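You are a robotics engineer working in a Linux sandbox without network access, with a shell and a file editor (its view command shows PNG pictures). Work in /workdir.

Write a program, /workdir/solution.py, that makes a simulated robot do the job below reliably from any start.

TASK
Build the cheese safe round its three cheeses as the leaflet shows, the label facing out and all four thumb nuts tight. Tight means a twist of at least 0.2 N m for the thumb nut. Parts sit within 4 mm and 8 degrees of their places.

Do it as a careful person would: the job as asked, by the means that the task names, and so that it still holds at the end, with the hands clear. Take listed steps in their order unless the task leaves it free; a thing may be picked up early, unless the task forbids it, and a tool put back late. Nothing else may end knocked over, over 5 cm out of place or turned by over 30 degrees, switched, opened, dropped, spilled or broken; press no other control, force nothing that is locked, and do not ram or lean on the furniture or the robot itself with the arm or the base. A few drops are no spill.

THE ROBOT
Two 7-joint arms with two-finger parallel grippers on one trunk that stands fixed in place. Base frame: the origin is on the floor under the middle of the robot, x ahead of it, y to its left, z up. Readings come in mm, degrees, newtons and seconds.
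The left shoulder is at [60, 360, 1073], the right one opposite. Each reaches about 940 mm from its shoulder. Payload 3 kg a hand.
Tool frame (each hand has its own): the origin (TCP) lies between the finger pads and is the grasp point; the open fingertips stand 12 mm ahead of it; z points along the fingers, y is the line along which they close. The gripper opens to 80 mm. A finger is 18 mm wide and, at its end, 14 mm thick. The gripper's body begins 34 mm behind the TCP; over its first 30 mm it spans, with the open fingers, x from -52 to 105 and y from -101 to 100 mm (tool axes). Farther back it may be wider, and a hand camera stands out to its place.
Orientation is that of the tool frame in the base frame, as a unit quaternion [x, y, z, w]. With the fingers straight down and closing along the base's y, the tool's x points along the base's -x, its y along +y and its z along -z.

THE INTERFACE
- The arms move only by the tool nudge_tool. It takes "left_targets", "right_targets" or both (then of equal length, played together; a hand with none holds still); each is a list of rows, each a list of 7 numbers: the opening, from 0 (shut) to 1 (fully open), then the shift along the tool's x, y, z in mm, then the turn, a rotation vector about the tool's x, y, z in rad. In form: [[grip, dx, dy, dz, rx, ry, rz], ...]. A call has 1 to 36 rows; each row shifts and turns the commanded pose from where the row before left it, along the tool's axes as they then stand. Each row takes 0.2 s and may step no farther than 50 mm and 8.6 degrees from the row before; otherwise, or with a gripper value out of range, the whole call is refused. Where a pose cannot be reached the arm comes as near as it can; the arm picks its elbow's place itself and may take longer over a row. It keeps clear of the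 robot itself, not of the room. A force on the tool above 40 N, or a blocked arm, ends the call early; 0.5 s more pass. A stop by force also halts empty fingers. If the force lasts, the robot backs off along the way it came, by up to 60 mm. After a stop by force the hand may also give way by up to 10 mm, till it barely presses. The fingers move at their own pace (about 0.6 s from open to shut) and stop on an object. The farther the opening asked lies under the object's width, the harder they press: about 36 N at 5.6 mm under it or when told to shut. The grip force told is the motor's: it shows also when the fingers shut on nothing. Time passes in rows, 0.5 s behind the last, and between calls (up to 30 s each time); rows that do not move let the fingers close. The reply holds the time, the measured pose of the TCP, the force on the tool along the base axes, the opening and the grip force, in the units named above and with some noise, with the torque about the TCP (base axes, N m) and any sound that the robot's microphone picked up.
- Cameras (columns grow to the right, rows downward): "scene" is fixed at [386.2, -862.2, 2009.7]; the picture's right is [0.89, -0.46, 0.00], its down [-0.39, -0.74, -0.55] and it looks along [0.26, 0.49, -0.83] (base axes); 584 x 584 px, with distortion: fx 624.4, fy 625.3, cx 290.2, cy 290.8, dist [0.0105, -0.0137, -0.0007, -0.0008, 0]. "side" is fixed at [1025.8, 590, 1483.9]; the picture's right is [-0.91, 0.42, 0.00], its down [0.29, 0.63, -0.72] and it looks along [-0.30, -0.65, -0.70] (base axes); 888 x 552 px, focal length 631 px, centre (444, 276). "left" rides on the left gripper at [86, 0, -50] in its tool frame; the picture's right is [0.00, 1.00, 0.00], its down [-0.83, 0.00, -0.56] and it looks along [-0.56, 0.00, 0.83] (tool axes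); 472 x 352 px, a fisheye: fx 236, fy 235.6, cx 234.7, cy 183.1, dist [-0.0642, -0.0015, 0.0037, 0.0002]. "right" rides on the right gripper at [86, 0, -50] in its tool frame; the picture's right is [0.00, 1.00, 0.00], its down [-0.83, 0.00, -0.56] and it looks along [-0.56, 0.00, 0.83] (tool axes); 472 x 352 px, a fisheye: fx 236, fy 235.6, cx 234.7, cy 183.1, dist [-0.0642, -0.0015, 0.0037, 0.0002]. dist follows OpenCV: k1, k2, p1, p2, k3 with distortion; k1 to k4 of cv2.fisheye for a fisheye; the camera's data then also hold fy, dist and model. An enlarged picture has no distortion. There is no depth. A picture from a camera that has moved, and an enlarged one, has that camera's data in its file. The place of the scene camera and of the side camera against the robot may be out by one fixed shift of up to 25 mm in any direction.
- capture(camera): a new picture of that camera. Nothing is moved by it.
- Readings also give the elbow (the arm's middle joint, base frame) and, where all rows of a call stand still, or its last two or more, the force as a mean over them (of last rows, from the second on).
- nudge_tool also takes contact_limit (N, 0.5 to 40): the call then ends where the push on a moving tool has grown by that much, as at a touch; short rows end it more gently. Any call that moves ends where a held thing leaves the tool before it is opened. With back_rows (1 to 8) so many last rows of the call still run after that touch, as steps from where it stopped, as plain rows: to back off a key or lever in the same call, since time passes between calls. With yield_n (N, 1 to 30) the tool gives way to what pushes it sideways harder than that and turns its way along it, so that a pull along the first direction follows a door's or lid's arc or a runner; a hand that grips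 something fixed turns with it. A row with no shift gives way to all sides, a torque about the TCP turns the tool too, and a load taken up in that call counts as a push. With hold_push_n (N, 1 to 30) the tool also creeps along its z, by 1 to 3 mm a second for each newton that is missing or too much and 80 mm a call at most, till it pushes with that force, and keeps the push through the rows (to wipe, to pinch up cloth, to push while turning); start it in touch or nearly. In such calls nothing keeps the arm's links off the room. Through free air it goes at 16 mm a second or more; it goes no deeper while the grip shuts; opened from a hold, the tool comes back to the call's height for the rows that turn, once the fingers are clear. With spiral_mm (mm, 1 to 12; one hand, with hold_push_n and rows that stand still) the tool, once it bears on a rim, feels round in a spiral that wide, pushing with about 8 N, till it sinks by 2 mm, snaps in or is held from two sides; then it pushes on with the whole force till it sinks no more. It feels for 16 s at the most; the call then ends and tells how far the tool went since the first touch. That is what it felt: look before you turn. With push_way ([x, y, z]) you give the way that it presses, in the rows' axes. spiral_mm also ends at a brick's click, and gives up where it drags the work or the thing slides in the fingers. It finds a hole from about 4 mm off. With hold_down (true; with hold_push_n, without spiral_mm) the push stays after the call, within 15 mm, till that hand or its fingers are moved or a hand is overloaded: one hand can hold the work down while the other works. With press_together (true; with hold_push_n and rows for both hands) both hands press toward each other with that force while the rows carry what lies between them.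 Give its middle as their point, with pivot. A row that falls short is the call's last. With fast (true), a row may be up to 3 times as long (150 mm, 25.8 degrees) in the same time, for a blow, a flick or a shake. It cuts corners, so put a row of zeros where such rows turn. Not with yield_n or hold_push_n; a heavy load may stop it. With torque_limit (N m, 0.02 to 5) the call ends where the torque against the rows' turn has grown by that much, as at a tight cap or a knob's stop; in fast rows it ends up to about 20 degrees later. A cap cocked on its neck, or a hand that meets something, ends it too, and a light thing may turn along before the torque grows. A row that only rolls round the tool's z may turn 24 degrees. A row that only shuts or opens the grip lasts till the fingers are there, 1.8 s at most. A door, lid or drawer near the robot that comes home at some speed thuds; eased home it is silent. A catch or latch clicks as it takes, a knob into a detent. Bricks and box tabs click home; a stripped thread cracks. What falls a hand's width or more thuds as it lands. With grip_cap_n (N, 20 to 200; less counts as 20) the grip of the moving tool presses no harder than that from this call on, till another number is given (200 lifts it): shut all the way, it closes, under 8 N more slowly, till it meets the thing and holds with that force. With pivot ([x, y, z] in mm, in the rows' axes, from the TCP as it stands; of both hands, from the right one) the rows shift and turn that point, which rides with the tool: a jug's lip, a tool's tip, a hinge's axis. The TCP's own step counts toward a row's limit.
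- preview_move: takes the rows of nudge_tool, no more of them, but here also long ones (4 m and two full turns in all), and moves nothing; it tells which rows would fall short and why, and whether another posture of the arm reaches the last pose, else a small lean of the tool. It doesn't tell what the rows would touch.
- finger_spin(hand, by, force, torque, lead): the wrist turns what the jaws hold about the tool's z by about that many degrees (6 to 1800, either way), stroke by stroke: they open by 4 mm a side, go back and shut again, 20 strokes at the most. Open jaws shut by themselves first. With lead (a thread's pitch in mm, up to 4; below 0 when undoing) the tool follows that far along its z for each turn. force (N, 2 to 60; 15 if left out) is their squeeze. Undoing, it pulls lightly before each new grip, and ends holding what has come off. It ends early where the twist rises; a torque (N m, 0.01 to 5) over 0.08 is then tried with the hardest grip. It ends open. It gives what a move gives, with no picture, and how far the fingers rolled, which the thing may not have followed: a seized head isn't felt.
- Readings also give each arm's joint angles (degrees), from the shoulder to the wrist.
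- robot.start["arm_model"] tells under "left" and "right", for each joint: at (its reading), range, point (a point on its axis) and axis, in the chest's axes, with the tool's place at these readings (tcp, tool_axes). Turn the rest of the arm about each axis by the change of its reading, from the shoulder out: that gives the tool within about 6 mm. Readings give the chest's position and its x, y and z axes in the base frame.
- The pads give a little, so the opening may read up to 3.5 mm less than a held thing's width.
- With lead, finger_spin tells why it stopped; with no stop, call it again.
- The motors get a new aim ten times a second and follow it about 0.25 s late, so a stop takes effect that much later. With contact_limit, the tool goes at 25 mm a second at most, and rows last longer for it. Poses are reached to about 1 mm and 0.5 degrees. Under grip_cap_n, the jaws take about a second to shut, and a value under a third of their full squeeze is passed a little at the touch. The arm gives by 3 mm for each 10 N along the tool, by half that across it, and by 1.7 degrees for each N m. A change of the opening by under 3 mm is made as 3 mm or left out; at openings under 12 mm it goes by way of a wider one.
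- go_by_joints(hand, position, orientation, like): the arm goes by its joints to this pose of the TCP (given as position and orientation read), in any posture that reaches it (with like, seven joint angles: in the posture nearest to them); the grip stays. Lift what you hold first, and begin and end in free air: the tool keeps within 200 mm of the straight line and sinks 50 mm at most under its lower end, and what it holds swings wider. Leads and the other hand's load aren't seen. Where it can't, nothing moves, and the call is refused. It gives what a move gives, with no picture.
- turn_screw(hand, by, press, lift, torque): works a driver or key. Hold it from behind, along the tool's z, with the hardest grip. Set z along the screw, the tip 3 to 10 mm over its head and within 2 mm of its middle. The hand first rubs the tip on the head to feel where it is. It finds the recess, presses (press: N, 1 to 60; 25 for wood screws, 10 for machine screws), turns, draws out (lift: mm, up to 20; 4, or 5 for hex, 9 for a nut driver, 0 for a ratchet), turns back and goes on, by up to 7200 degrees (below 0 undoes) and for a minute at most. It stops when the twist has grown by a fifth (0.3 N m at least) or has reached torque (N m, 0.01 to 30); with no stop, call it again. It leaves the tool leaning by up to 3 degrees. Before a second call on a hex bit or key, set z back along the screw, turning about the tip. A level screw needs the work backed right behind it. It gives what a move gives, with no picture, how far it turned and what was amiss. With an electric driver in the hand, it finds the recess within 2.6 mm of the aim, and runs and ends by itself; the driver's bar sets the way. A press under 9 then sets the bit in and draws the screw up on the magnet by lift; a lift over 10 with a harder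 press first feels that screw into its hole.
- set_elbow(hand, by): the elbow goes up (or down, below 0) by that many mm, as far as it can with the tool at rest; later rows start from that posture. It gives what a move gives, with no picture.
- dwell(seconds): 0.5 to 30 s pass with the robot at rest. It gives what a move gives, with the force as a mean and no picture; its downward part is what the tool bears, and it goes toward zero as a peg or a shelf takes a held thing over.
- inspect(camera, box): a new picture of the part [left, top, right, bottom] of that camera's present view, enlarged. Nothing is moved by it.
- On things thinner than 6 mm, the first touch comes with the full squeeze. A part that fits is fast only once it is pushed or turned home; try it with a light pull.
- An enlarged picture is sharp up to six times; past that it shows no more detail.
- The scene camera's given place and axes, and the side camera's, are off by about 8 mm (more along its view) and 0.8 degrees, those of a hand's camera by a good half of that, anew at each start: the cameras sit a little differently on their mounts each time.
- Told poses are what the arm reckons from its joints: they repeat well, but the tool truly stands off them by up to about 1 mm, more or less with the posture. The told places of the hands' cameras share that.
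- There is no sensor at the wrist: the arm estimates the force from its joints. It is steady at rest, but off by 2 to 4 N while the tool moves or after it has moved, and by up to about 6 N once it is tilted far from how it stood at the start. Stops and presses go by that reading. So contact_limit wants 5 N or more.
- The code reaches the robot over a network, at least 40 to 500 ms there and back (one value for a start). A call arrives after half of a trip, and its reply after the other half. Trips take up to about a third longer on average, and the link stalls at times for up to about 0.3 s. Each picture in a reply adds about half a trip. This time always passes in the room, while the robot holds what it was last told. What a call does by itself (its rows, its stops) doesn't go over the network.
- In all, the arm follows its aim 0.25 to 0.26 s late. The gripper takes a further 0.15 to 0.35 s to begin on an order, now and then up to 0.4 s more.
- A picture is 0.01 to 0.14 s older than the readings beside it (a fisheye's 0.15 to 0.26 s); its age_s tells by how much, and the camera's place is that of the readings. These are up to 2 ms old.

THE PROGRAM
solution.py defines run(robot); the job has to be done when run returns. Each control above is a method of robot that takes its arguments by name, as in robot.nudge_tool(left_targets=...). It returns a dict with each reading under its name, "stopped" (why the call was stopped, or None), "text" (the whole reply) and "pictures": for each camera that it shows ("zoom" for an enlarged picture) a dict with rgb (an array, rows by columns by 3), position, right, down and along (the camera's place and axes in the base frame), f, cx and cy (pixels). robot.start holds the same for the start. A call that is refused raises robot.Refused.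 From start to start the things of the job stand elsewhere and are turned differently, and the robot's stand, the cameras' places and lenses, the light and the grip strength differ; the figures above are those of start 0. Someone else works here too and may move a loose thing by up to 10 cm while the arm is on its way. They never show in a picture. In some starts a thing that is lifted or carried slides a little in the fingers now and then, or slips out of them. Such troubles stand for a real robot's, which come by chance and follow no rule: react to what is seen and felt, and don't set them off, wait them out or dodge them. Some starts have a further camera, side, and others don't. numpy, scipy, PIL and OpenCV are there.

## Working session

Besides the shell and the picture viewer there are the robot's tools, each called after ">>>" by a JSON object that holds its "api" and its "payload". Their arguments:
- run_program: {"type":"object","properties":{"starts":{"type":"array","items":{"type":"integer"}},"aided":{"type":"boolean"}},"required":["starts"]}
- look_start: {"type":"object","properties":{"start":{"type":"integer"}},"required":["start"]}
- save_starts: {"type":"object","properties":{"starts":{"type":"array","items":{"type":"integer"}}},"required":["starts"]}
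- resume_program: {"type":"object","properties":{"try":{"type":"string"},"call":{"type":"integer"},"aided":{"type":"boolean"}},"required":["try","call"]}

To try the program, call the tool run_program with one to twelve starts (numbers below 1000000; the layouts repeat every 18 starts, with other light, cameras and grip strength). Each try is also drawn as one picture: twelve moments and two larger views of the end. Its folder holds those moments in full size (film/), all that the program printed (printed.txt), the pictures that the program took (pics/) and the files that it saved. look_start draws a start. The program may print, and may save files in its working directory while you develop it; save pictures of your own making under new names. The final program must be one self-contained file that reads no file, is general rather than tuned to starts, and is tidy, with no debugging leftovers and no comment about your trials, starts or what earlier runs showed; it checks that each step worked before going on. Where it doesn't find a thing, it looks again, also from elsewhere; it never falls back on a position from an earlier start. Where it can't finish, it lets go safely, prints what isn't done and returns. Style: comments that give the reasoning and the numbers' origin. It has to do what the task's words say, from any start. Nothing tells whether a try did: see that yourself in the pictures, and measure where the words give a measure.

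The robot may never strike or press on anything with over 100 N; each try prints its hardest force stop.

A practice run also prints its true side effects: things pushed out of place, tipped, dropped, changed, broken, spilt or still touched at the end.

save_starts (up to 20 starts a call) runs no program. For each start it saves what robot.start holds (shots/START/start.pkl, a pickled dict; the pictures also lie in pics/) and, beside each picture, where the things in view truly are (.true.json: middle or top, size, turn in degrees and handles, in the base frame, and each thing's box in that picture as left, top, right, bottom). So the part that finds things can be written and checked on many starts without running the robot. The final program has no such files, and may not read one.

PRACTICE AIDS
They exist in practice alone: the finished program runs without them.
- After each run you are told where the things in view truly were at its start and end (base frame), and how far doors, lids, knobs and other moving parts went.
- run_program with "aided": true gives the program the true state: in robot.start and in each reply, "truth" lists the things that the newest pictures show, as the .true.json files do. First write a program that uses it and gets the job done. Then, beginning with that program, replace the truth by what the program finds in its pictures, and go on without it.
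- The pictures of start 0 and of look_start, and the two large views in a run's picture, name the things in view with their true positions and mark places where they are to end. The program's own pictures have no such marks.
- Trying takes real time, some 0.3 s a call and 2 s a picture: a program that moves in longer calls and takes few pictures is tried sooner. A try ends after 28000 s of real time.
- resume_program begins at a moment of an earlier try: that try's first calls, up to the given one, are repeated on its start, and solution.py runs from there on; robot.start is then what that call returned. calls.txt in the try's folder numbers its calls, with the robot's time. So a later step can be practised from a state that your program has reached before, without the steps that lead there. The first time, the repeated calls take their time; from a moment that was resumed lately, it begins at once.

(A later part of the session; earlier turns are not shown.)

```bash
cd /workdir; sed -n 1,420p dev/builder.py
```

```text
# ----------------------------------------------------------------------------
# Grips
# ----------------------------------------------------------------------------

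NUT_HOLD = 15.0     # the TCP's height over a nut's underside
# The same for the cheeses, with their widths there: low down, where the cone is nearly upright too.
CHEESE_HOLDS = {"goat cheese": (15, 44.8), "washed cheese": (16, 44), "ashed cheese": (17, 42)}


def roof_grips():
    """By the handle. Where the arm is too short for that the hand leans; the light roof turns with the pads."""
    return [Grip(tool_pose(0, 0, 27, yaw, 0, lean), 16, 19, hover=70, drawback=abs(lean),
                 settled=tool_pose(0, 0, 27, yaw))
            for lean in (0, 3, -3, 6, -6, 9, -9, 12, -12) for yaw in (0, 180)]


def rim_grips():
    """One finger in the base's recess, one outside its long edge. Off the middle,
    away from the camera's side, so that the camera clears the rod."""
    return [Grip(tool_pose(-side * along, 69.7 * edge, 27.5, 90 - 90 * side), 46.6, 5, hover=60)
            for along in (15, 22, 30) for side in (-1, 1) for edge in (-1, 1)]


def rack_grips():
    """By an end bar, 11 mm towards the camera, so that the rod passes between the hand's body and the camera."""
    return [Grip(tool_pose(82 * end, 11 * side, 25.5, 90 * side), 8, 15, hover=70)
            for end in (-1, 1) for side in (-1, 1)]


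def cheese_grips(kind):
    """A little towards the rack's middle, which keeps the hand's body off the rods, or farther, past the posts.
    A cheese is round, so the hand may come from any side; squarely across the slate is best."""
    height, width = CHEESE_HOLDS[kind]
    depth = SHAPES[kind].high[2] - height + 12
    return [Grip(turn("z", about) @ tool_pose(-inward * np.sign(CHEESES[kind]), 0, height, yaw), width, depth,
                 hover=depth + 25, drawback=abs(about) / 10 + 4 * inward, shut=width - 3.5)
            for inward in (3, 7) for about in range(-90, 90, 15) for yaw in (0, 180)]


def post_grips():
    """At the very top, so that the hand's body stays 4 mm over the rod when the post is home."""
    return [Grip(tool_pose(0, 0, POST_HEIGHT - 8, yaw), 26, 20) for yaw in (0, 90, 180, 270)]


def corner_grips(panel):
    """A top corner, with the hand tilted back in the panel's plane. That reaches
    farther, and leaves the top rail free for the other hand."""
    half = panel.shape.high[0]
    return [Grip(tool_pose(end * (half - inward), 0, PANEL_HEIGHT - 0.8 * inward, 90 - 90 * end, -tilt), 6,
                 1.3 * inward + 12, drawback=(12 - inward) + abs(tilt - 45) / 5, margin=12 if panel.has_fallen else 6.5)
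            for end in (-1, 1) for inward in (12, 9, 6) for tilt in (35, 45, 55, 65)]


def rail_grip(panel, end):
    """The top rail, upright, so near one end that the camera looks down on that end's face."""
    return Grip(tool_pose(end * (panel.shape.high[0] - 42), 0, PANEL_HEIGHT - 8, 90 - 90 * end), 6, 20)


def nut_grips():
    """The fingertips end 3 mm over the nut's underside. It has no front, so its own x is taken along the tool's."""
    return [Grip(tool_pose(0, 0, NUT_HOLD, yaw), 25, 15, settled=tool_pose(0, 0, NUT_HOLD, 0))
            for yaw in range(0, 360, 15)]


class RightingGrip(Grip):
    """Only good for standing a part up."""


def righting_grips(part):
    """For a toppled post, nut or cheese: the fingers close level and across its axis, and stop short of the table.
    The nearer the hand is to that axis, the less it has to tilt to stand the part up."""
    if part.kind in CHEESE_HOLDS:
        height, width = CHEESE_HOLDS[part.kind]
        heights, short, shut = [height], 3, width - 3.5
    else:
        heights, width, short, shut = ([118, 108, 65, 15], 26, 5, 0) if part.kind == "post" else ([6], 25, 7, 0)
    up = part.pose[2, :3]
    level = np.degrees(np.arctan2(up[1], up[0])) + 90
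    abouts = range(0, 180, 30) if up[2] < -0.95 else [level if part.shape.is_round else 90 * round(level / 90)]
    return [RightingGrip(turn("z", about) @ tool_pose(0, 0, height, yaw, tilt) @ shift(z=-short), width,
                         0.7 * width + 8, hover=0.7 * width + 33, shut=shut,
                         drawback=abs(tilt) / 2 + (heights[0] - height) / 3)
            for tilt in sorted(range(-175, 185, 10), key=abs) for about in abouts for yaw in (90, 270) for height in heights]


def pressing_grips(panel):
    """The tips of the open fingers on a rail or a stile of a panel that lies; on the lowest, if it is propped up."""
    half = panel.shape.high[0]
    spots = apply(panel.pose, [(0, 0, 7), (half - 10, 0, 60), (0, 0, RAIL + 7), (10 - half, 0, 60)]) + 15 * UP
    return [Grip(inverse(panel.pose) @ tool_pose(*spot, yaw_of(panel.pose) + 90 * (i + 1) + about), 47, 0)
            for i, spot in enumerate(spots) if spot[2] < spots[:, 2].min() + 7 for about in (0, 180)]


# ----------------------------------------------------------------------------
# The job
# ----------------------------------------------------------------------------

CHEESES = {"goat cheese": -52, "ashed cheese": 0, "washed cheese": 52}     # along the rack, as the leaflet shows
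# Each panel with the rods that it stands between. The front is the base's -y side.
WALLS = [("long panel", ((-95, 70), (95, 70))), ("short panel", ((95, -70), (95, 70))),
         ("short panel", ((-95, -70), (-95, 70))), ("labelled panel", ((-95, -70), (95, -70)))]
POST_YAWS = {(-95, -70): 0, (95, -70): 90, (95, 70): 180, (-95, 70): 270}     # both grooves face along the walls

# All fits have about 1 mm of play. Where a part lands on a rim, these steps to the side are tried in turn.
SIDESTEPS = [(0, 0), (0, 0), (0.7, 0.7), (-0.7, -0.7), (0.7, -0.7), (-0.7, 0.7), (1.3, 0), (-1.3, 0), (0, 1.3), (0, -1.3)]
GROOVE_STEPS = [0, 0, 1.2, -1.2, 0.5, -0.5, 2.3, -2.3]

# A panel goes in one corner at a time. Each stage names the corner that it tests (0 near, 1 far) and its
# poses: the near corner's distance from its groove's floor, its depth, and how much higher the far corner is.
# Backing the near end against its groove's floor gives the far corner all of the play.
ENTRY = [(0, [(2.5, 4, 10)]), (1, [(-0.2, 4, 7), (-0.3, 7, 1.5)]), (1, [(0.3, 15, 0.5)])]

PITCH = 1.0         # of the rods' M6 thread
STROKE = 280.0      # what the wrist can turn through, with 15 degrees to spare at each end
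TIGHT = 0.2         # N m, as the task asks


def slide_goal(panel):
    """A panel that lies flat can't be pinched. Its goal is the table's front edge before the left arm, with the grip
    at a top corner 35 mm out in the air. If it is propped up, it first goes 70 mm downhill, off its prop."""
    slope = panel.pose[:2, 1] * np.sign(panel.pose[2, 1])
    if np.linalg.norm(slope) > np.sin(np.radians(7)):
        aim = panel.middle[:2] + 70 * slope / np.linalg.norm(slope)
        return lambda carried, yaws: 20 * (np.linalg.norm(carried(panel.shape.middle)[..., :2] - aim, axis=-1) - 8).clip(0)
    grip = min(corner_grips(panel), key=lambda grip: grip.drawback - (panel.pose @ grip.pose)[2, 1])
    fingers = (panel.pose @ grip.pose)[:3, 2]
    heading = np.degrees(np.arctan2(fingers[1], fingers[0])) - yaw_of(panel.pose)

    def goal_cost(carried, yaws):
        x, y, _ = np.moveaxis(carried(grip.pose[:3, 3]), -1, 0)
        misses = np.abs(x - TABLE_AREA[0][0] + 35) - 6, np.abs(y - 210) - 210, np.abs(wrap(yaws + heading)) - 15
        return 20 * np.clip(misses, 0, None).sum(0)

    return goal_cost


class Builder(Bench):
    def __init__(self, robot):
        super().__init__(robot)
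        self.surveys = 0
        self.shaken = False     # has something come down near the cheeses?
        self.label_side = -1    # the sign of y on the labelled panel's outer face

    def steps(self):
        steps = [("look round", self.survey), ("clear the roof out of the way", self.park_roof),
                 ("bring the base within reach", self.fetch_base), ("rack", self.fit_rack),
                 ("slide the base to the work place", self.slide_to_work)]
        steps += [(kind, partial(self.set_cheese, kind)) for kind in CHEESES]
        steps += [(f"post {i + 1}", partial(self.set_post, rod)) for i, rod in enumerate(RODS)]
        steps += [(kind, partial(self.set_panel, kind, rods)) for kind, rods in WALLS]
        steps += [("roof", self.set_roof)]
        steps += [(f"nut {i + 1}", partial(self.set_nut, rod)) for i, rod in enumerate(RODS)]
        return steps

    def carry_out(self, step):
        """A step takes up from wherever its part is, so after a mishap it can simply be begun again."""
        for attempt in range(10):
            try:
                if attempt:
                    self.get_clear()
                    self.shaken |= any(np.linalg.norm((part.middle - self.base.place)[:2]) < 250 for part in self.lost)
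                    self.find_lost()
                self.take_posture(self.right)
                step()
                break
            except Mishap as mishap:
                print(f"Starting the step again: {mishap}.")
        else:
            raise Failure("it went wrong ten times")
        # Once a wall stands, the hand can't get at the cheeses any more.
        if self.shaken and not any(part.kind in PANELS for part in self.built()):
            self.shaken = False
            self.carry_out(self.check_cheeses)

    # -- what is where

    def find(self, kind, views, count=1, foot=0.0):
        """Add so many parts of this kind, standing `foot` mm over the table, to the known ones."""
        for pose, _ in candidates(views, SHAPES[kind], *TABLE_AREA, count + 8, shift(z=foot)):
            part = Part(kind, pose)
            if overlaps(part, self.parts):
                continue
            reach = 14 if kind in PANELS else 6     # a panel's top says little about where it ends
            support = fit(best_views(part, views), {part: freedom(part)}, self.parts, reach)[part]
            if support > 0.4 and not overlaps(part, self.parts):
                self.parts.append(part)
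                if len(self.all_of(kind)) == count:
                    return
        raise Mishap(f"a {kind} is not to be seen")

    def survey(self):
        """Each new attempt looks from other places."""
        self.parts, views, sightings = [], [], []
        jog = np.array([-8, 30, 0, 10]) * (-1) ** self.surveys * ((self.surveys + 1) // 2)
        self.surveys += 1
        for arm in self.arms:
            arm.camera.mount = nominal_mount()
        for stances in LOOK_ROUND:
            views += self.look_from(np.array(stances) + jog)
            if not self.parts:
                for view in views:
                    learn_table_tone(view)
                for kind in ("base", "roof"):
                    found = candidates(views[1:], SHAPES[kind], *TABLE_AREA, 1)
                    if not found:
                        raise Mishap(f"the {kind} is not to be seen")
                    self.parts.append(Part(kind, nearest_turn(found[0][0], -90, 180)))
            for view in views[-2:]:
                for part in self.parts:
                    seen = apply(view.seen_pose(part), part.shape.points)
                    if view.shows(seen).mean() > 0.7 and np.linalg.norm(seen, axis=1).mean() < 520:
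                        arm = getattr(self, view.camera.hand)
                        sightings.append(sighting(self.enlarged(arm, apply(part.pose, part.shape.points), 15), part))
        cameras = [trace.view.camera for trace in calibrate(filter(None, sightings))]
        if min(cameras.count(arm.camera) for arm in self.arms) < 2:
            raise Mishap("too little was seen to tell how the cameras sit")
        for kind, count, foot in [("rack", 1, 0), ("slate", 1, 0), *[(cheese, 1, SLATE_TOP) for cheese in CHEESES],
                                  ("post", 4, 0), ("nut", 4, 0), ("labelled panel", 1, STAND_FLOOR),
                                  ("long panel", 1, STAND_FLOOR)]:
            self.find(kind, views, count, foot)
        # The short panels, half hidden, stand in the stand's two inner slots; each is looked at again before use.
        first, last = self.all_of(*PANELS)
        last.pose = nearest_turn(last.pose, yaw_of(first.pose), 180)
        self.parts += [Part("short panel", between(first.pose, last.pose, share)) for share in (1 / 3, 2 / 3)]
        for cheese in self.all_of(*CHEESES):
            cheese.pose = nearest_turn(placed(*cheese.place, yaw_of(self.all_of("slate")[0].pose)), -90, 180)
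        self.parts += [Part("stand", panel.pose @ shift(z=-STAND_FLOOR)) for panel in self.all_of(*PANELS)]

    # -- step 1: the base, where the right arm reaches all four rods

    def park_roof(self):
        """The base has to pass where the roof lies. The roof waits at the table's
        right end, crosswise, with its middle 60 mm inside the edge."""
        arm = self.right
        roof = self.fetch("roof", roof_grips())
        self.lift(arm, 15)
        cloud = self.cloud()
        spots = [placed(x, TABLE_AREA[0][1] + 60, TABLE, yaw) for x in range(680, 780, 30) for yaw in (0, 180)]
        self.put_down(arm, max(spots, key=lambda spot: clearance(self.tool_for(arm, spot), 16, cloud, roof)
                               - abs(arm.twist(self.tool_for(arm, spot))) / 5))

    def slide_base(self, grip, goal_cost):
        """With the fingers shut on the base or its rack."""
        arm, base = self.right, self.base
        moves = slide_route(arm, base, grip, self.cloud([base, *self.built()]), 0, np.arange(-45, 46, 5), goal_cost)
        if moves is None:
            raise Failure("there is no way to slide the base to where the arm can work on it")
        hold = inverse(arm.aim) @ base.pose
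        try:
            self.move({arm: [move @ arm.aim for move in moves[::-2][::-1]]}, step=30, settle=1)
        finally:
            base.pose = arm.pose @ hold
            base.pose = placed(*base.place[:2], TABLE, yaw_of(base.pose))
            self.follow(base)

    def rack_seat(self, grip, spare):
        """The rack's seat, turned either way, at which the arm can keep this grip; None if there is none."""
        seats = placed(0, 0, FLOOR, 0), placed(0, 0, FLOOR, 180)
        return next((seat for seat in seats if self.right.reaches(self.base.pose @ seat @ grip.pose, spare)), None)

    def fetch_base(self):
        arm, base = self.right, self.base

        def goal_cost(carried, yaws):
            spare = np.max([arm.spare_reach(carried(grip.pose[:3, 3])) for grip in rack_grips()], 0)
            return np.where(spare > 35, 0, np.inf)

        for _ in range(3):
            if any(self.rack_seat(grip, 20) is not None for grip in rack_grips()):
                return
            grip = self.take(arm, base, rim_grips())
            if not grip:
                raise Failure("the base is out of reach")
            self.leave(arm)
            self.slide_base(grip, goal_cost)
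            self.let_go(arm)
            self.check_base(arm)
        raise Failure("the base doesn't come along")

    # -- setting parts in

    def loose(self, kind):
        return [part for part in self.all_of(kind) if part.seat is None]

    def on_base(self, part):
        return (np.abs(apply(inverse(self.base.pose), self.pose_of(part)[:3, 3])[:2]) < self.base.shape.high[:2]).all()

    def check_base(self, arm):
        """See where the base is now; under the roof it is hidden, and the roof tells instead."""
        self.base.pose = placed(*self.base.place[:2], TABLE, yaw_of(self.base.pose))
        self.follow(self.base)
        board = next((part for part in self.built() if part.kind == "roof"), self.base)
        if not (self.look(arm, board) or self.look(arm, board, reach=18)):
            self.lost.append(board)
            raise Mishap("the base isn't where it was")
        self.follow(board)

    def is_ready(self, arm, kind):
        return arm is self.right and arm.held.kind == kind and not isinstance(arm.grip, RightingGrip)

    def fetch(self, kind, grips):
        """Get a part of this kind into the right hand, and clear of what bore it. The left hand
        passes on, over the table, what lies too far; what has toppled is stood up first."""
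        for _ in range(10):
            for arm in self.arms:
                if arm.held and not self.is_ready(arm, kind):
                    self.put_down(arm, self.free_spot(arm))
            if self.right.held:
                return self.right.held
            parts = sorted(self.loose(kind), key=lambda part: np.linalg.norm(part.place - self.base.place))
            choices = ((arm, part, righting_grips(part) if part.has_fallen else grips)
                       for arm in (self.right, self.left) for part in parts)
            choice = next((choice for choice in choices if self.best_grip(*choice)), None)
            if choice is None:
                raise Failure(f"no {kind} can be taken where it is")
            arm, part, _ = choice
            self.take_posture(arm)
            if self.take(*choice):
                if self.on_base(part):
                    self.withdraw(arm)
                self.lift(arm, 24 if kind == "post" else 15)    # over the nuts, and the slate
        raise Mishap(f"no {kind} came to hand")

    def bring_over(self, seat, height, see_hold=True, see_base=True):
        """Hold the part `height` mm over its seat, by pictures of how it sits in the fingers and of the base."""
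        arm = self.right
        for _ in range(3):
            before = self.tool_for(arm, self.base.pose @ seat, height)
            self.travel(arm, before)
            if see_hold:
                self.check_hold(arm)
            if see_base:
                self.check_base(arm)
            distance, angle = gap(before, self.tool_for(arm, self.base.pose @ seat, height))
            if distance < 3 and angle < 2:
                return

    def lower(self, goal):
        """Slide the held part down its guides. A stop may be no more than a rub, so it gets three tries."""
        arm = self.right
        for _ in range(3):
            if self.feel(arm, goal) < 2.5:
                return
            self.lift(arm, 3)
        raise Mishap(f"the {arm.held.kind} sticks on its way down")

    def ease_in(self, target, above, below, may_swing):
        """Lower the held part from `above` to `below` mm over the target. Where it lands on a rim
        instead, the hand feels that or the part swings in the fingers: try again a little to the side.
        Returns the target as it was met."""
        arm = self.right
        for sidestep in SIDESTEPS:
            aim = target @ shift(*sidestep)
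            self.move({arm: [self.tool_for(arm, aim, above)]}, settle=1)
            touched, hold = self.feel(arm, self.tool_for(arm, aim, below), 6.0, 1.5) > 4, arm.held.pose
            swung = may_swing and not touched and self.check_hold(arm, SWUNG) > 1.5
            arm.held.pose = hold
            if not touched and not swung:
                return aim
            self.lift(arm, above - below + 8 if may_swing else 3)
            if may_swing:
                self.check_hold(arm)
        raise Mishap(f"the {arm.held.kind} doesn't go in")

    def see_seated(self, part, seat, viewpoint):
        """See that the part has stayed in its seat; from a second side, if in doubt.
        Along the line of sight a picture is good to about 1.5 mm."""
        arm = self.right
        for pose in (viewpoint, raised(viewpoint, 110) @ turn("z", 50 * np.sign(arm.twist(viewpoint)))):
            if gap(arm.aim, pose)[0] > 1:
                self.travel(arm, arm.within_reach(pose))
            part.pose = self.base.pose @ seat
            seen = self.look(arm, part, sigma=STANDING_ROUND if part.shape.is_round else SEATED)
            distance, angle = gap(part.pose, self.base.pose @ seat)
            if seen and distance < 3.5 and angle < 5:
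                return
            if part.kind != "roof":     # which hides the base
                self.check_base(arm)
        raise Mishap(f"the {part.kind} doesn't sit right")

    def release(self, seat):
        arm, part = self.right, self.right.held
        self.let_go(arm)
        self.see_seated(part, seat, arm.aim)
        part.seat = seat

    # -- step 2: the rack

    def fit_rack(self):
        arm, rack = self.right, self.all_of("rack")[0]
        if arm.held and self.rack_seat(arm.grip, 8) is None:
            self.put_down(arm, rack.home)       # the base has been moved
        if not arm.held:
            self.fetch_base()
            rack.pose = nearest_turn(rack.pose, yaw_of(self.base.pose), 180)
        grips = [grip for grip in rack_grips() if self.rack_seat(grip, 15) is not None]
        for grip in grips:
            grip.drawback = abs(yaw_of(self.rack_seat(grip, 15))) / 10     # it is turned round only if need be
        self.fetch("rack", grips)
        seat = self.rack_seat(arm.grip, 8)
        self.bring_over(seat, ROD_TOP)
        self.move({arm: [self.tool_for(arm, self.base.pose @ seat, 19)]}, step=25, settle=1)
        self.check_hold(arm)
        self.check_base(arm)
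        self.ease_in(self.base.pose @ seat, 9, -1, may_swing=True)
        self.release(seat)

    def slide_to_work(self):
        arm, rack = self.right, self.all_of("rack")[0]

        def spare_reach(carried):
            return np.min([arm.spare_reach(carried((*rod, ROD_TOP + POST_HEIGHT))) for rod in RODS], 0)

        def goal_cost(carried, yaws):
            spare = spare_reach(carried)
            return np.where(spare > 25, 4 * np.abs(wrap(yaws + 90)) + 3 * np.maximum(80 - spare, 0), np.inf)

        grip = self.take(arm, rack, rack_grips())
```

```bash
cd /workdir; sed -n 421,815p dev/builder.py
```

```text
        if not grip:
            raise Failure("the rack's bar is out of reach")
        self.leave(arm)
        self.follow(rack)
        self.slide_base(Grip(rack.seat @ grip.pose, grip.width, grip.depth), goal_cost)
        self.let_go(arm)
        self.lift(arm, 100)
        self.check_base(arm)
        if spare_reach(partial(apply, self.base.pose)) < 15:
            raise Mishap("the base hasn't come along")

    # -- step 3: the cheeses

    def set_cheese(self, kind):
        """Each keeps the turn that it had on the slate, as far as the rods leave the hand room for that."""
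        arm = self.right
        self.fetch(kind, cheese_grips(kind))
        cloud = self.cloud()

        def cost(seat):
            tool = self.tool_for(arm, self.base.pose @ seat)
            cramped = clearance(tool, arm.grip.opening, cloud) < 1.5 or not arm.reaches(tool)
            return abs(yaw_of(seat)) + 1000 * cramped

        seat = min((placed(CHEESES[kind], 0, FLOOR + SLAT_TOP, yaw) for yaw in range(-180, 180, 15)), key=cost)
        self.bring_over(seat, 20)
        self.move({arm: [self.tool_for(arm, self.base.pose @ seat, 5)]})
        self.feel(arm, self.tool_for(arm, self.base.pose @ seat, -0.5), 6.0, 1.5)
        self.release(seat)

    def check_cheeses(self):
        """Look at those that have been set; one that has been pushed loses its seat and is set again."""
        arm = self.right
        for cheese in self.all_of(*CHEESES):
            if cheese.seat is not None:
                seat, cheese.seat = cheese.seat, None
                self.see_seated(cheese, seat, self.lookout(arm, self.base.pose @ tool_pose(seat[0, 3], 0, 110, 0)))
                cheese.seat = seat
            elif cheese.home is not None:
                self.set_cheese(cheese.kind)

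    # -- step 4: the posts

    def set_post(self, rod):
        arm, seat, mouth = self.right, placed(*rod, FLOOR, POST_YAWS[rod]), ROD_TOP - FLOOR
        self.fetch("post", [grip for grip in post_grips() if abs(arm.twist(self.base.pose @ seat @ grip.pose)) < 135])
        self.travel(arm, self.against_table(arm, self.tool_for(arm, self.base.pose @ seat, mouth + 28)))
        self.check_hold(arm)
        self.bring_over(seat, mouth + 14, see_hold=False)
        target = self.ease_in(self.base.pose @ seat, mouth + 3, mouth - 6, may_swing=False)
        self.lower(self.tool_for(arm, target, 12))
        self.stir_in(self.base.pose @ seat)
        self.release(seat)

    def stir_in(self, target):
        """The socket has less play than the rod, so the post often lands on its rim, 6 mm high. Lightly
        pressed, and swung round its top by a degree, its foot goes round the rod until it drops in."""
        arm = self.right
        for press in (0.6, 1.0, 0.3, 1.4, 0.6, 1.0):
            if self.feel(arm, self.tool_for(arm, target, -1.5), 6.0, 1.5) < 4:
                return
            pressed = self.tool_for(arm, target, self.pose_of(arm.held)[2, 3] - target[2, 3] - press)
            swings = [turn("z", way) @ turn("y", 1.0) @ turn("z", -way) for way in range(0, 540, 45)]
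            self.move({arm: [pressed @ swing for swing in swings] + [pressed]})
        raise Mishap("the post doesn't go into its socket")

    # -- steps 5 and 6: the panels

    def hand_over_pose(self, yaw):
        """The left hand's, with the panel turned like this and low over the barest place that both arms reach."""
        left, panel, cloud = self.left, self.left.held, self.cloud()
        room = room_map(cloud, ROOM)
        tools = [self.tool_for(left, placed(*spot, TABLE + 10, yaw)) for spot in lattice((680, -160), (780, -40), 20)]
        tools.sort(key=lambda tool: -room(apply(tool @ panel.pose, panel.shape.skin)).min())
        for height, tool in product(range(0, 200, 5), tools):
            tool = raised(tool, height)
            if (left.reaches(tool, 25) and clearance(tool, left.grip.opening, cloud, panel) > 8
                    and clearance(tool @ shift(z=-left.grip.hover), left.grip.opening, cloud) > 12):
                return tool
        raise Failure("there is no room to hand the panel over")

    def hand_over(self, panel):
        """The left hand holds the panel out, far end to the right, just over the table;
        the right one looks at its face and at its end, and takes it by the top rail."""
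        left, right = self.left, self.right
        end = -np.sign(left.grip.pose[0, 3])
        grip = rail_grip(panel, end)
        self.travel(left, self.hand_over_pose(-90 * end))
        self.leave(left)
        try:
            above = panel.pose @ grip.pose @ shift(z=-grip.hover)
            views = []
            for pose in (above @ shift(65, 25, -30) @ turn("z", 65), above):
                self.travel(right, pose, grip.opening, make_room=False)
                views.append(self.enlarged(right, apply(panel.pose, panel.shape.skin), 10))
            if fit(views, {panel: HELD_OUT}, self.in_room(), 16, FROM_AFAR)[panel] < 0.4:
                raise Mishap(f"the {panel.kind} can't be made out in the left hand")
            if panel.kind == "labelled panel":
                self.label_side = label_side(views[0], panel)
            self.reach_round(right, panel, grip)
            self.close_on(right, panel, grip)
        except Mishap:
            panel.pose, panel.hand, left.held = inverse(left.pose) @ panel.pose, left.name, panel
            raise
        self.let_go(left)

    def take_panel(self, panel):
        """Returns whether a hand has a grip on it. Only the left one comes in level, and only with its y up."""
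        def is_handy(arm, grip):
            _, y_up, z_up = (panel.pose @ grip.pose)[2, :3]
            return z_up < -0.4 or arm is self.left and y_up > 0.7

        choices = [(self.left, corner_grips(panel)), (self.right, [rail_grip(panel, -1), rail_grip(panel, 1)])]
        on_base = self.on_base(panel)
        for arm, grips in choices[::-1] if on_base else choices:
            grips = [grip for grip in grips if is_handy(arm, grip)]
            if arm is self.left and self.best_grip(arm, panel, grips):
                self.take_posture(arm, ELBOW_LEFT if panel.has_fallen else ELBOW_RIGHT, slack=5)
            if self.take(arm, panel, grips):
                panel.shape = SHAPES[panel.kind]
                self.feel(arm, arm.within_reach(raised(arm.aim, 160 if on_base else 32)), limit=10.0)
                return True
        return False

    def plan_slide(self, panel):
        """The arm, grip and moves that bring a toppled panel nearest to its goal. Loose nuts don't count, as they
        can be moved, nor does what it already lies on."""
        goal_cost, cloud = slide_goal(panel), self.cloud([panel, *self.loose("nut")])
        level = placed(*panel.middle[:2], TABLE, yaw_of(panel.pose))
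        extent = np.abs(apply(inverse(level) @ panel.pose, panel.shape.hull)).max(0)
        cloud = cloud[(np.abs(apply(inverse(level), cloud)) > extent + 8)[:, :2].any(1)]
        best, least = None, np.inf
        for arm, grip in product(self.arms, pressing_grips(panel)):
            moves = least > 0 and self.best_grip(arm, panel, [grip]) and slide_route(
                arm, panel, grip, cloud, 75, np.arange(-180, 181, 10), goal_cost)
            if moves and len(moves) > 1:
                end = moves[-1] @ panel.pose
                cost = goal_cost(partial(apply, end), yaw_of(end))
                if cost < least:
                    best, least = (arm, grip, moves), cost
        if best is None:
            raise Failure(f"the {panel.kind} can be neither taken nor slid where it is")
        return best

    def slide_panel(self, panel):
        """The pads grip wood better than the table does, so a panel that lies follows fingertips that press on it."""
        arm, grip, moves = self.plan_slide(panel)
        swept = np.vstack([apply(move @ panel.pose, panel.shape.skin) for move in moves])
        for nut in self.loose("nut"):
            for mover in self.right, self.left:
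                if room_map(swept, ROOM)(nut.place) < 22 and self.take(mover, nut, nut_grips()):
                    self.lift(mover, 15)
                    self.put_down(mover, self.free_spot(mover, swept))
                    break
        tool = panel.pose @ grip.pose
        self.take_posture(arm)
        self.travel(arm, raised(tool, 20), grip.opening)
        self.lost.append(panel)
        if not self.feel(arm, raised(tool, 6)):
            self.feel(arm, raised(tool, -10), step=1.0)
        hold = inverse(arm.pose) @ panel.pose
        self.play({arm: arm.rows([move @ arm.aim for move in moves], 15, 5)}, hold_push_n=10)
        panel.pose = arm.pose @ hold
        self.play({arm: arm.rows([raised(arm.aim, 40)], 20)})
        self.get_clear()
        self.find_lost()

    def fetch_panel(self, kind):
        """From the stand by way of the left hand; or from wherever it has ended up."""
        panel = min(self.loose(kind), key=lambda part: (part.home is None, np.linalg.norm(part.place - self.left.shoulder)))
        for arm in self.arms:
            if arm.held not in (None, panel):
                self.put_down(arm, self.free_spot(arm))
        slides = 0
        while not panel.hand and not self.take_panel(panel):
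            if not panel.has_fallen or slides == 6:
                raise Failure(f"the {kind} can't be taken where it is")
            self.slide_panel(panel)
            slides += 1
        if self.left.held:
            self.hand_over(panel)
        return panel

    def check_panel_hold(self):
        """Across the pads by its edges, between them by its end face. Returns that face as it looks now."""
        arm, panel = self.right, self.right.held
        view, before = self.view_of_held(arm), panel.pose
        fit([view], {panel: ACROSS_PADS}, reach=4)
        panel.pose = EndFace(view, panel).measured_pose()
        if panel.pose is None or fit([view], {panel: ACROSS_PADS}, reach=0)[panel] < 0.45:
            panel.pose = before
            raise Mishap(f"the {panel.kind} doesn't sit in the fingers as it did")
        return EndFace(view, panel)

    def wall(self, rods, seen=False):
        """A frame at the floor of the first rod's groove, level with the posts' tops, with x towards
        the other groove; on request from pictures, as each post has 1 mm of play on its rod."""
        arm = self.right
        tops = [Part("post top", self.base.pose @ placed(*rod, EAVES, POST_YAWS[rod])) for rod in rods]
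        for top in tops if seen else ():
            expected, view = top.pose, self.enlarged(arm, apply(top.pose, top.shape.skin), 8)
            if not view or fit([view], {top: IN_SOCKET}, [self.base, arm.held], 4)[top] < 0.7 or gap(expected, top.pose)[0] > 5:
                raise Mishap("a post's top can't be made out")
        near, far = (top.place + GROOVE * max(top.pose[:3, :2].T, key=lambda axis: axis @ (other.place - top.place))
                     for top, other in (tops, tops[::-1]))
        return placed(*near[:2], self.base.place[2] + EAVES, np.degrees(np.arctan2(*(far - near)[1::-1])))

    def tool_at_wall(self, wall, along, depth, rise=0.0, near=0.0, far=0.0):
        """Where the tool has to be for the held panel's lower corner on the camera's side to be `along` from
        its groove's floor and `depth` deep, the far corner `rise` higher, and the two `near` and `far` aside."""
        panel = self.right.held
        half, end = panel.shape.high[0], np.sign(panel.pose[0, 0])
        lie = turn("z", np.degrees((far - near) / (2 * half))) @ turn("y", -np.degrees(rise / (2 * half)))
        return wall @ shift(along, near, -depth) @ lie @ inverse(panel.pose @ placed(end * half, 0, 0, 90 + 90 * end))

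    def enter_grooves(self, rods, aside):
        """Returns the wall's frame and the sidesteps with which both corners went in."""
        arm, misses = self.right, [0, 0]
        while max(misses) < len(GROOVE_STEPS):
            # Right over its slot the panel would hide one of the posts, and the other would hide its foot.
            self.travel(arm, self.tool_at_wall(self.wall(rods), 1, -36, 0, aside, aside))
            face = self.check_panel_hold()
            self.check_base(arm)
            wall, sidesteps = self.wall(rods, seen=True), [GROOVE_STEPS[count] for count in misses]
            along, _, rise = ENTRY[0][1][0]
            self.move({arm: [self.tool_at_wall(wall, along, depth, rise, *sidesteps) for depth in (-36, -4)]}, settle=1)
            for corner, poses in ENTRY:
                # A corner that lands on a post swings the panel by 2 degrees or more; a rub, by a third of that.
                if any(self.feel(arm, self.tool_at_wall(wall, *pose, *sidesteps), 6.0, 1.5) > 1.5 for pose in poses) \
                        or EndFace(self.view_of_held(arm), arm.held).moved_since(face) > 0.5:
                    misses[corner] += 1
                    break
            else:
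                return wall, sidesteps
            self.feel(arm, raised(arm.aim, 50), limit=12.0)
        raise Mishap(f"the {arm.held.kind} doesn't find its grooves")

    def set_panel(self, kind, rods):
        arm, panel = self.right, self.fetch_panel(kind)
        middle = apply(self.base.pose, (*np.mean(rods, 0), DECK))
        outward = (middle - self.base.place) * (1, 1, 0)

        def drawback(rods):
            tool = self.tool_at_wall(self.wall(rods), 0, 0)
            label_inside = kind == "labelled panel" and self.label_side * (tool @ panel.pose)[:3, 1] @ outward < 0
            return abs(arm.twist(tool)) + 1000 * label_inside

        rods = min((rods, rods[::-1]), key=drawback)
        # The panel is measured beside its slot: outside, against the table, where the arm allows that.
        aside = 45 * np.sign(self.wall(rods)[:3, 1] @ outward)
        if not arm.is_at_ease(self.tool_at_wall(self.wall(rods), 1, -36, 0, aside, aside)):
            aside = -aside
        wall, sidesteps = self.enter_grooves(rods, aside)
        self.lower(self.tool_at_wall(wall, 0.8, EAVES - DECK - 4, 0, *sidesteps))
        if self.feel(arm, self.tool_at_wall(wall, 0.8, EAVES - DECK + 1, 0, *sidesteps), 6.0, 1.5) > 3.5:
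            raise Mishap(f"the {kind} doesn't reach the base")
        yaw = yaw_of(inverse(self.base.pose) @ self.pose_of(panel))
        seat = placed(*np.mean(rods, 0), DECK, 90 * round(yaw / 90))
        self.let_go(arm)
        heading = np.degrees(np.arctan2(outward[1], outward[0]))
        faces = [tool_pose(*middle[:2], TABLE + ROD_TOP + 40, heading + turned) for turned in (0, 30, -30, 50, -50)]
        self.see_seated(panel, seat, next(pose for pose in faces if abs(arm.twist(pose)) < 125))
        if kind == "labelled panel":
            self.label_side = label_side(self.enlarged(arm, apply(panel.pose, panel.shape.skin)), panel)
            if self.label_side * panel.pose[:3, 1] @ outward < 0:
                raise Mishap("the label faces inward")
        panel.seat = seat

    # -- step 7: the roof

    def set_roof(self):
        arm, seat, mouth = self.right, shift(z=EAVES), ROD_TOP - EAVES
        if arm.held or self.on_base(self.all_of("roof")[0]):
            self.put_down(arm, self.fetch("roof", roof_grips()).home)
        # The held roof hides everything, so the rods are looked at first, from where the hand will be.
        self.travel(arm, self.base.pose @ tool_pose(0, 0, ROD_TOP + 90, 0), 80)
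        self.check_base(arm)
        self.fetch("roof", roof_grips())
        seat = min((seat, seat @ turn("z", 180)),
                   key=lambda seat: abs(arm.twist(self.tool_for(arm, self.base.pose @ seat))))
        self.bring_over(seat, mouth + 14, see_base=False)
        target = self.ease_in(self.base.pose @ seat, mouth + 4, mouth - 8, may_swing=True)
        self.lower(self.tool_for(arm, target, 4))
        if self.feel(arm, self.tool_for(arm, target, -1.5), 6.0, 1.5) > 4:
            raise Mishap("the roof doesn't reach the posts")
        self.release(seat)

    # -- step 8: the nuts

    def is_on_rod(self, nut, rod):
        x, y, z = apply(inverse(self.base.pose), self.pose_of(nut)[:3, 3])
        return np.hypot(x - rod[0], y - rod[1]) < 8 and EAVES < z < ROD_TOP - 3

    def find_rod(self, rod):
        """Its tip, from two sides at right angles; the wrist ends wound back for the first stroke."""
        arm, tip = self.right, Part("rod end", self.base.pose @ shift(*rod, ROD_TOP))
        views = []
        for twist in (STROKE / 2 - 90, STROKE / 2):
            self.travel(arm, self.tool_for(arm, placed(*tip.place, arm.easy_yaw(tip.place) + twist), 22))
            views.append(self.enlarged(arm, apply(tip.pose, tip.shape.skin), 10))
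        if fit(views, {tip: STANDING_ROUND}, reach=5)[tip] < 0.5:
            raise Mishap("the rod's tip can't be made out")
        return placed(*tip.place, arm.easy_yaw(tip.place) + STROKE / 2)

    def start_nut(self, rod):
        """A nut slides 6 mm onto its rod before the thread takes. Set on the tip up to 2 mm off, it
        centres itself when it is turned under a light push."""
        arm = self.right
        for _ in range(3):
            nut = self.fetch("nut", nut_grips())
            place = apply(self.base.pose, (*rod, ROD_TOP))
            self.bring_over(placed(*rod, ROD_TOP, arm.easy_yaw(place) + STROKE / 2 - 90 - yaw_of(self.base.pose)), 22)
            if abs(nut.place[2] - NUT_HOLD) < 2:
                break
            # It has slid, and may hang askew: it is set on the roof, between the rod and the handle, and taken anew.
            spot = apply(self.base.pose, (0.55 * rod[0], 0.8 * rod[1], EAVES + ROOF))
            self.put_down(arm, placed(*spot, yaw_of(self.pose_of(nut))))
        else:
            raise Mishap("the nut keeps sliding in the fingers")
        tip = self.find_rod(rod)
        self.move({arm: [self.tool_for(arm, tip, 3)]}, settle=1)
        for way in (1, -1, 1):
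            self.feel(arm, raised(arm.aim, tip[2, 3] - 7 - (arm.aim @ nut.pose)[2, 3]), 6.0, 1.2)
            if self.pose_of(nut)[2, 3] < tip[2, 3] - 3.5:
                return nut
            self.play({arm: arm.rows([raised(arm.aim, -1.5)], 1.0) + arm.roll(way * STROKE)})
        raise Mishap("the nut doesn't go onto its rod")

    def stroke(self, nut, shut, degrees=STROKE, step=23.9):
        """Wind the wrist back with open fingers if need be, shut them, and turn the nut, following it down its
        thread. Once it is home the pads slip, at a twist that goes with their squeeze and can't harm the thread."""
        arm, rows = self.right, []
        if arm.twist(arm.aim) - degrees < -STROKE / 2 - 5:
            arm.opening = 33.0
            upright = tool_pose(*arm.aim[:2, 3], nut.place[2] + NUT_HOLD, yaw_of(arm.aim))
            rows = arm.still(1) + arm.rows([upright], 5.0) + arm.roll(arm.twist(arm.aim) - STROKE / 2)
        arm.opening = shut
        if self.play({arm: rows + arm.still(1)}, grip_cap_n=32) or not arm.pinches(arm.grip):
            raise Mishap("the nut isn't between the fingers")
        lead = min(PITCH * degrees / 360, nut.place[2] - self.base.place[2] - EAVES - ROOF)
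        stopped = self.play({arm: arm.rows([raised(arm.aim, -lead)], 1.0) + arm.roll(degrees, step) + arm.still(2)})
        nut.pose = shift(*arm.pose[:2, 3], nut.place[2] - lead)
        if stopped:
            raise Mishap(stopped)

    def felt_twist(self, nut):
        """The twist that the nut holds against a short turn, less the reading with open fingers. Friction in
        the wrist's joints hides a changing part of it, so the best of several tries counts."""
        arm, best = self.right, 0.0
        for _ in range(8):
            self.stroke(nut, 0.0, 6, 2)
            held = arm.moment[2]
            self.set_opening(arm, 33.0)
            best = max(best, held - arm.moment[2])
            if best >= TIGHT:
                break
        return best

    def set_nut(self, rod):
        arm = self.right
        nut = next((nut for nut in self.loose("nut") if self.is_on_rod(nut, rod)), None)
        if nut is None or not (arm.held or self.take(arm, nut, nut_grips())):
            nut = self.start_nut(rod)
        self.leave(arm)
        # Six turns, or eight strokes, bring it onto the roof. They are made with the lightest grip, the last with a firm one.
        twist = 0.0
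        for light_strokes in (8, 2, 2):
            if twist < TIGHT:
                for _ in range(light_strokes):
                    self.stroke(nut, 22.0)
                self.stroke(nut, 0.0, step=12)
                twist = max(twist, self.felt_twist(nut))
        if twist < TIGHT / 2:   # a free nut reads a quarter at most
            raise Mishap("the nut doesn't come tight")
        if twist < TIGHT:
            print(f"A nut has come to its stop, but only {twist:.2f} N m of its twist could be felt.")
        self.let_go(arm)
        self.check_base(arm)
        seat = shift(*rod, EAVES + ROOF)
        self.see_seated(nut, seat, arm.aim)
        nut.seat = seat


def run(robot):
    builder = Builder(robot)
    steps = builder.steps()
    for number, (name, step) in enumerate(steps):
        try:
            builder.carry_out(step)
        except Exception as error:      # whatever it was, nothing may stay in the hands
            print(f"Giving up at '{name}': {error}. Not done: {', '.join(name for name, _ in steps[number:])}.")
            break
    else:
        print("The cheese safe is built.")
    builder.stand_down()
```

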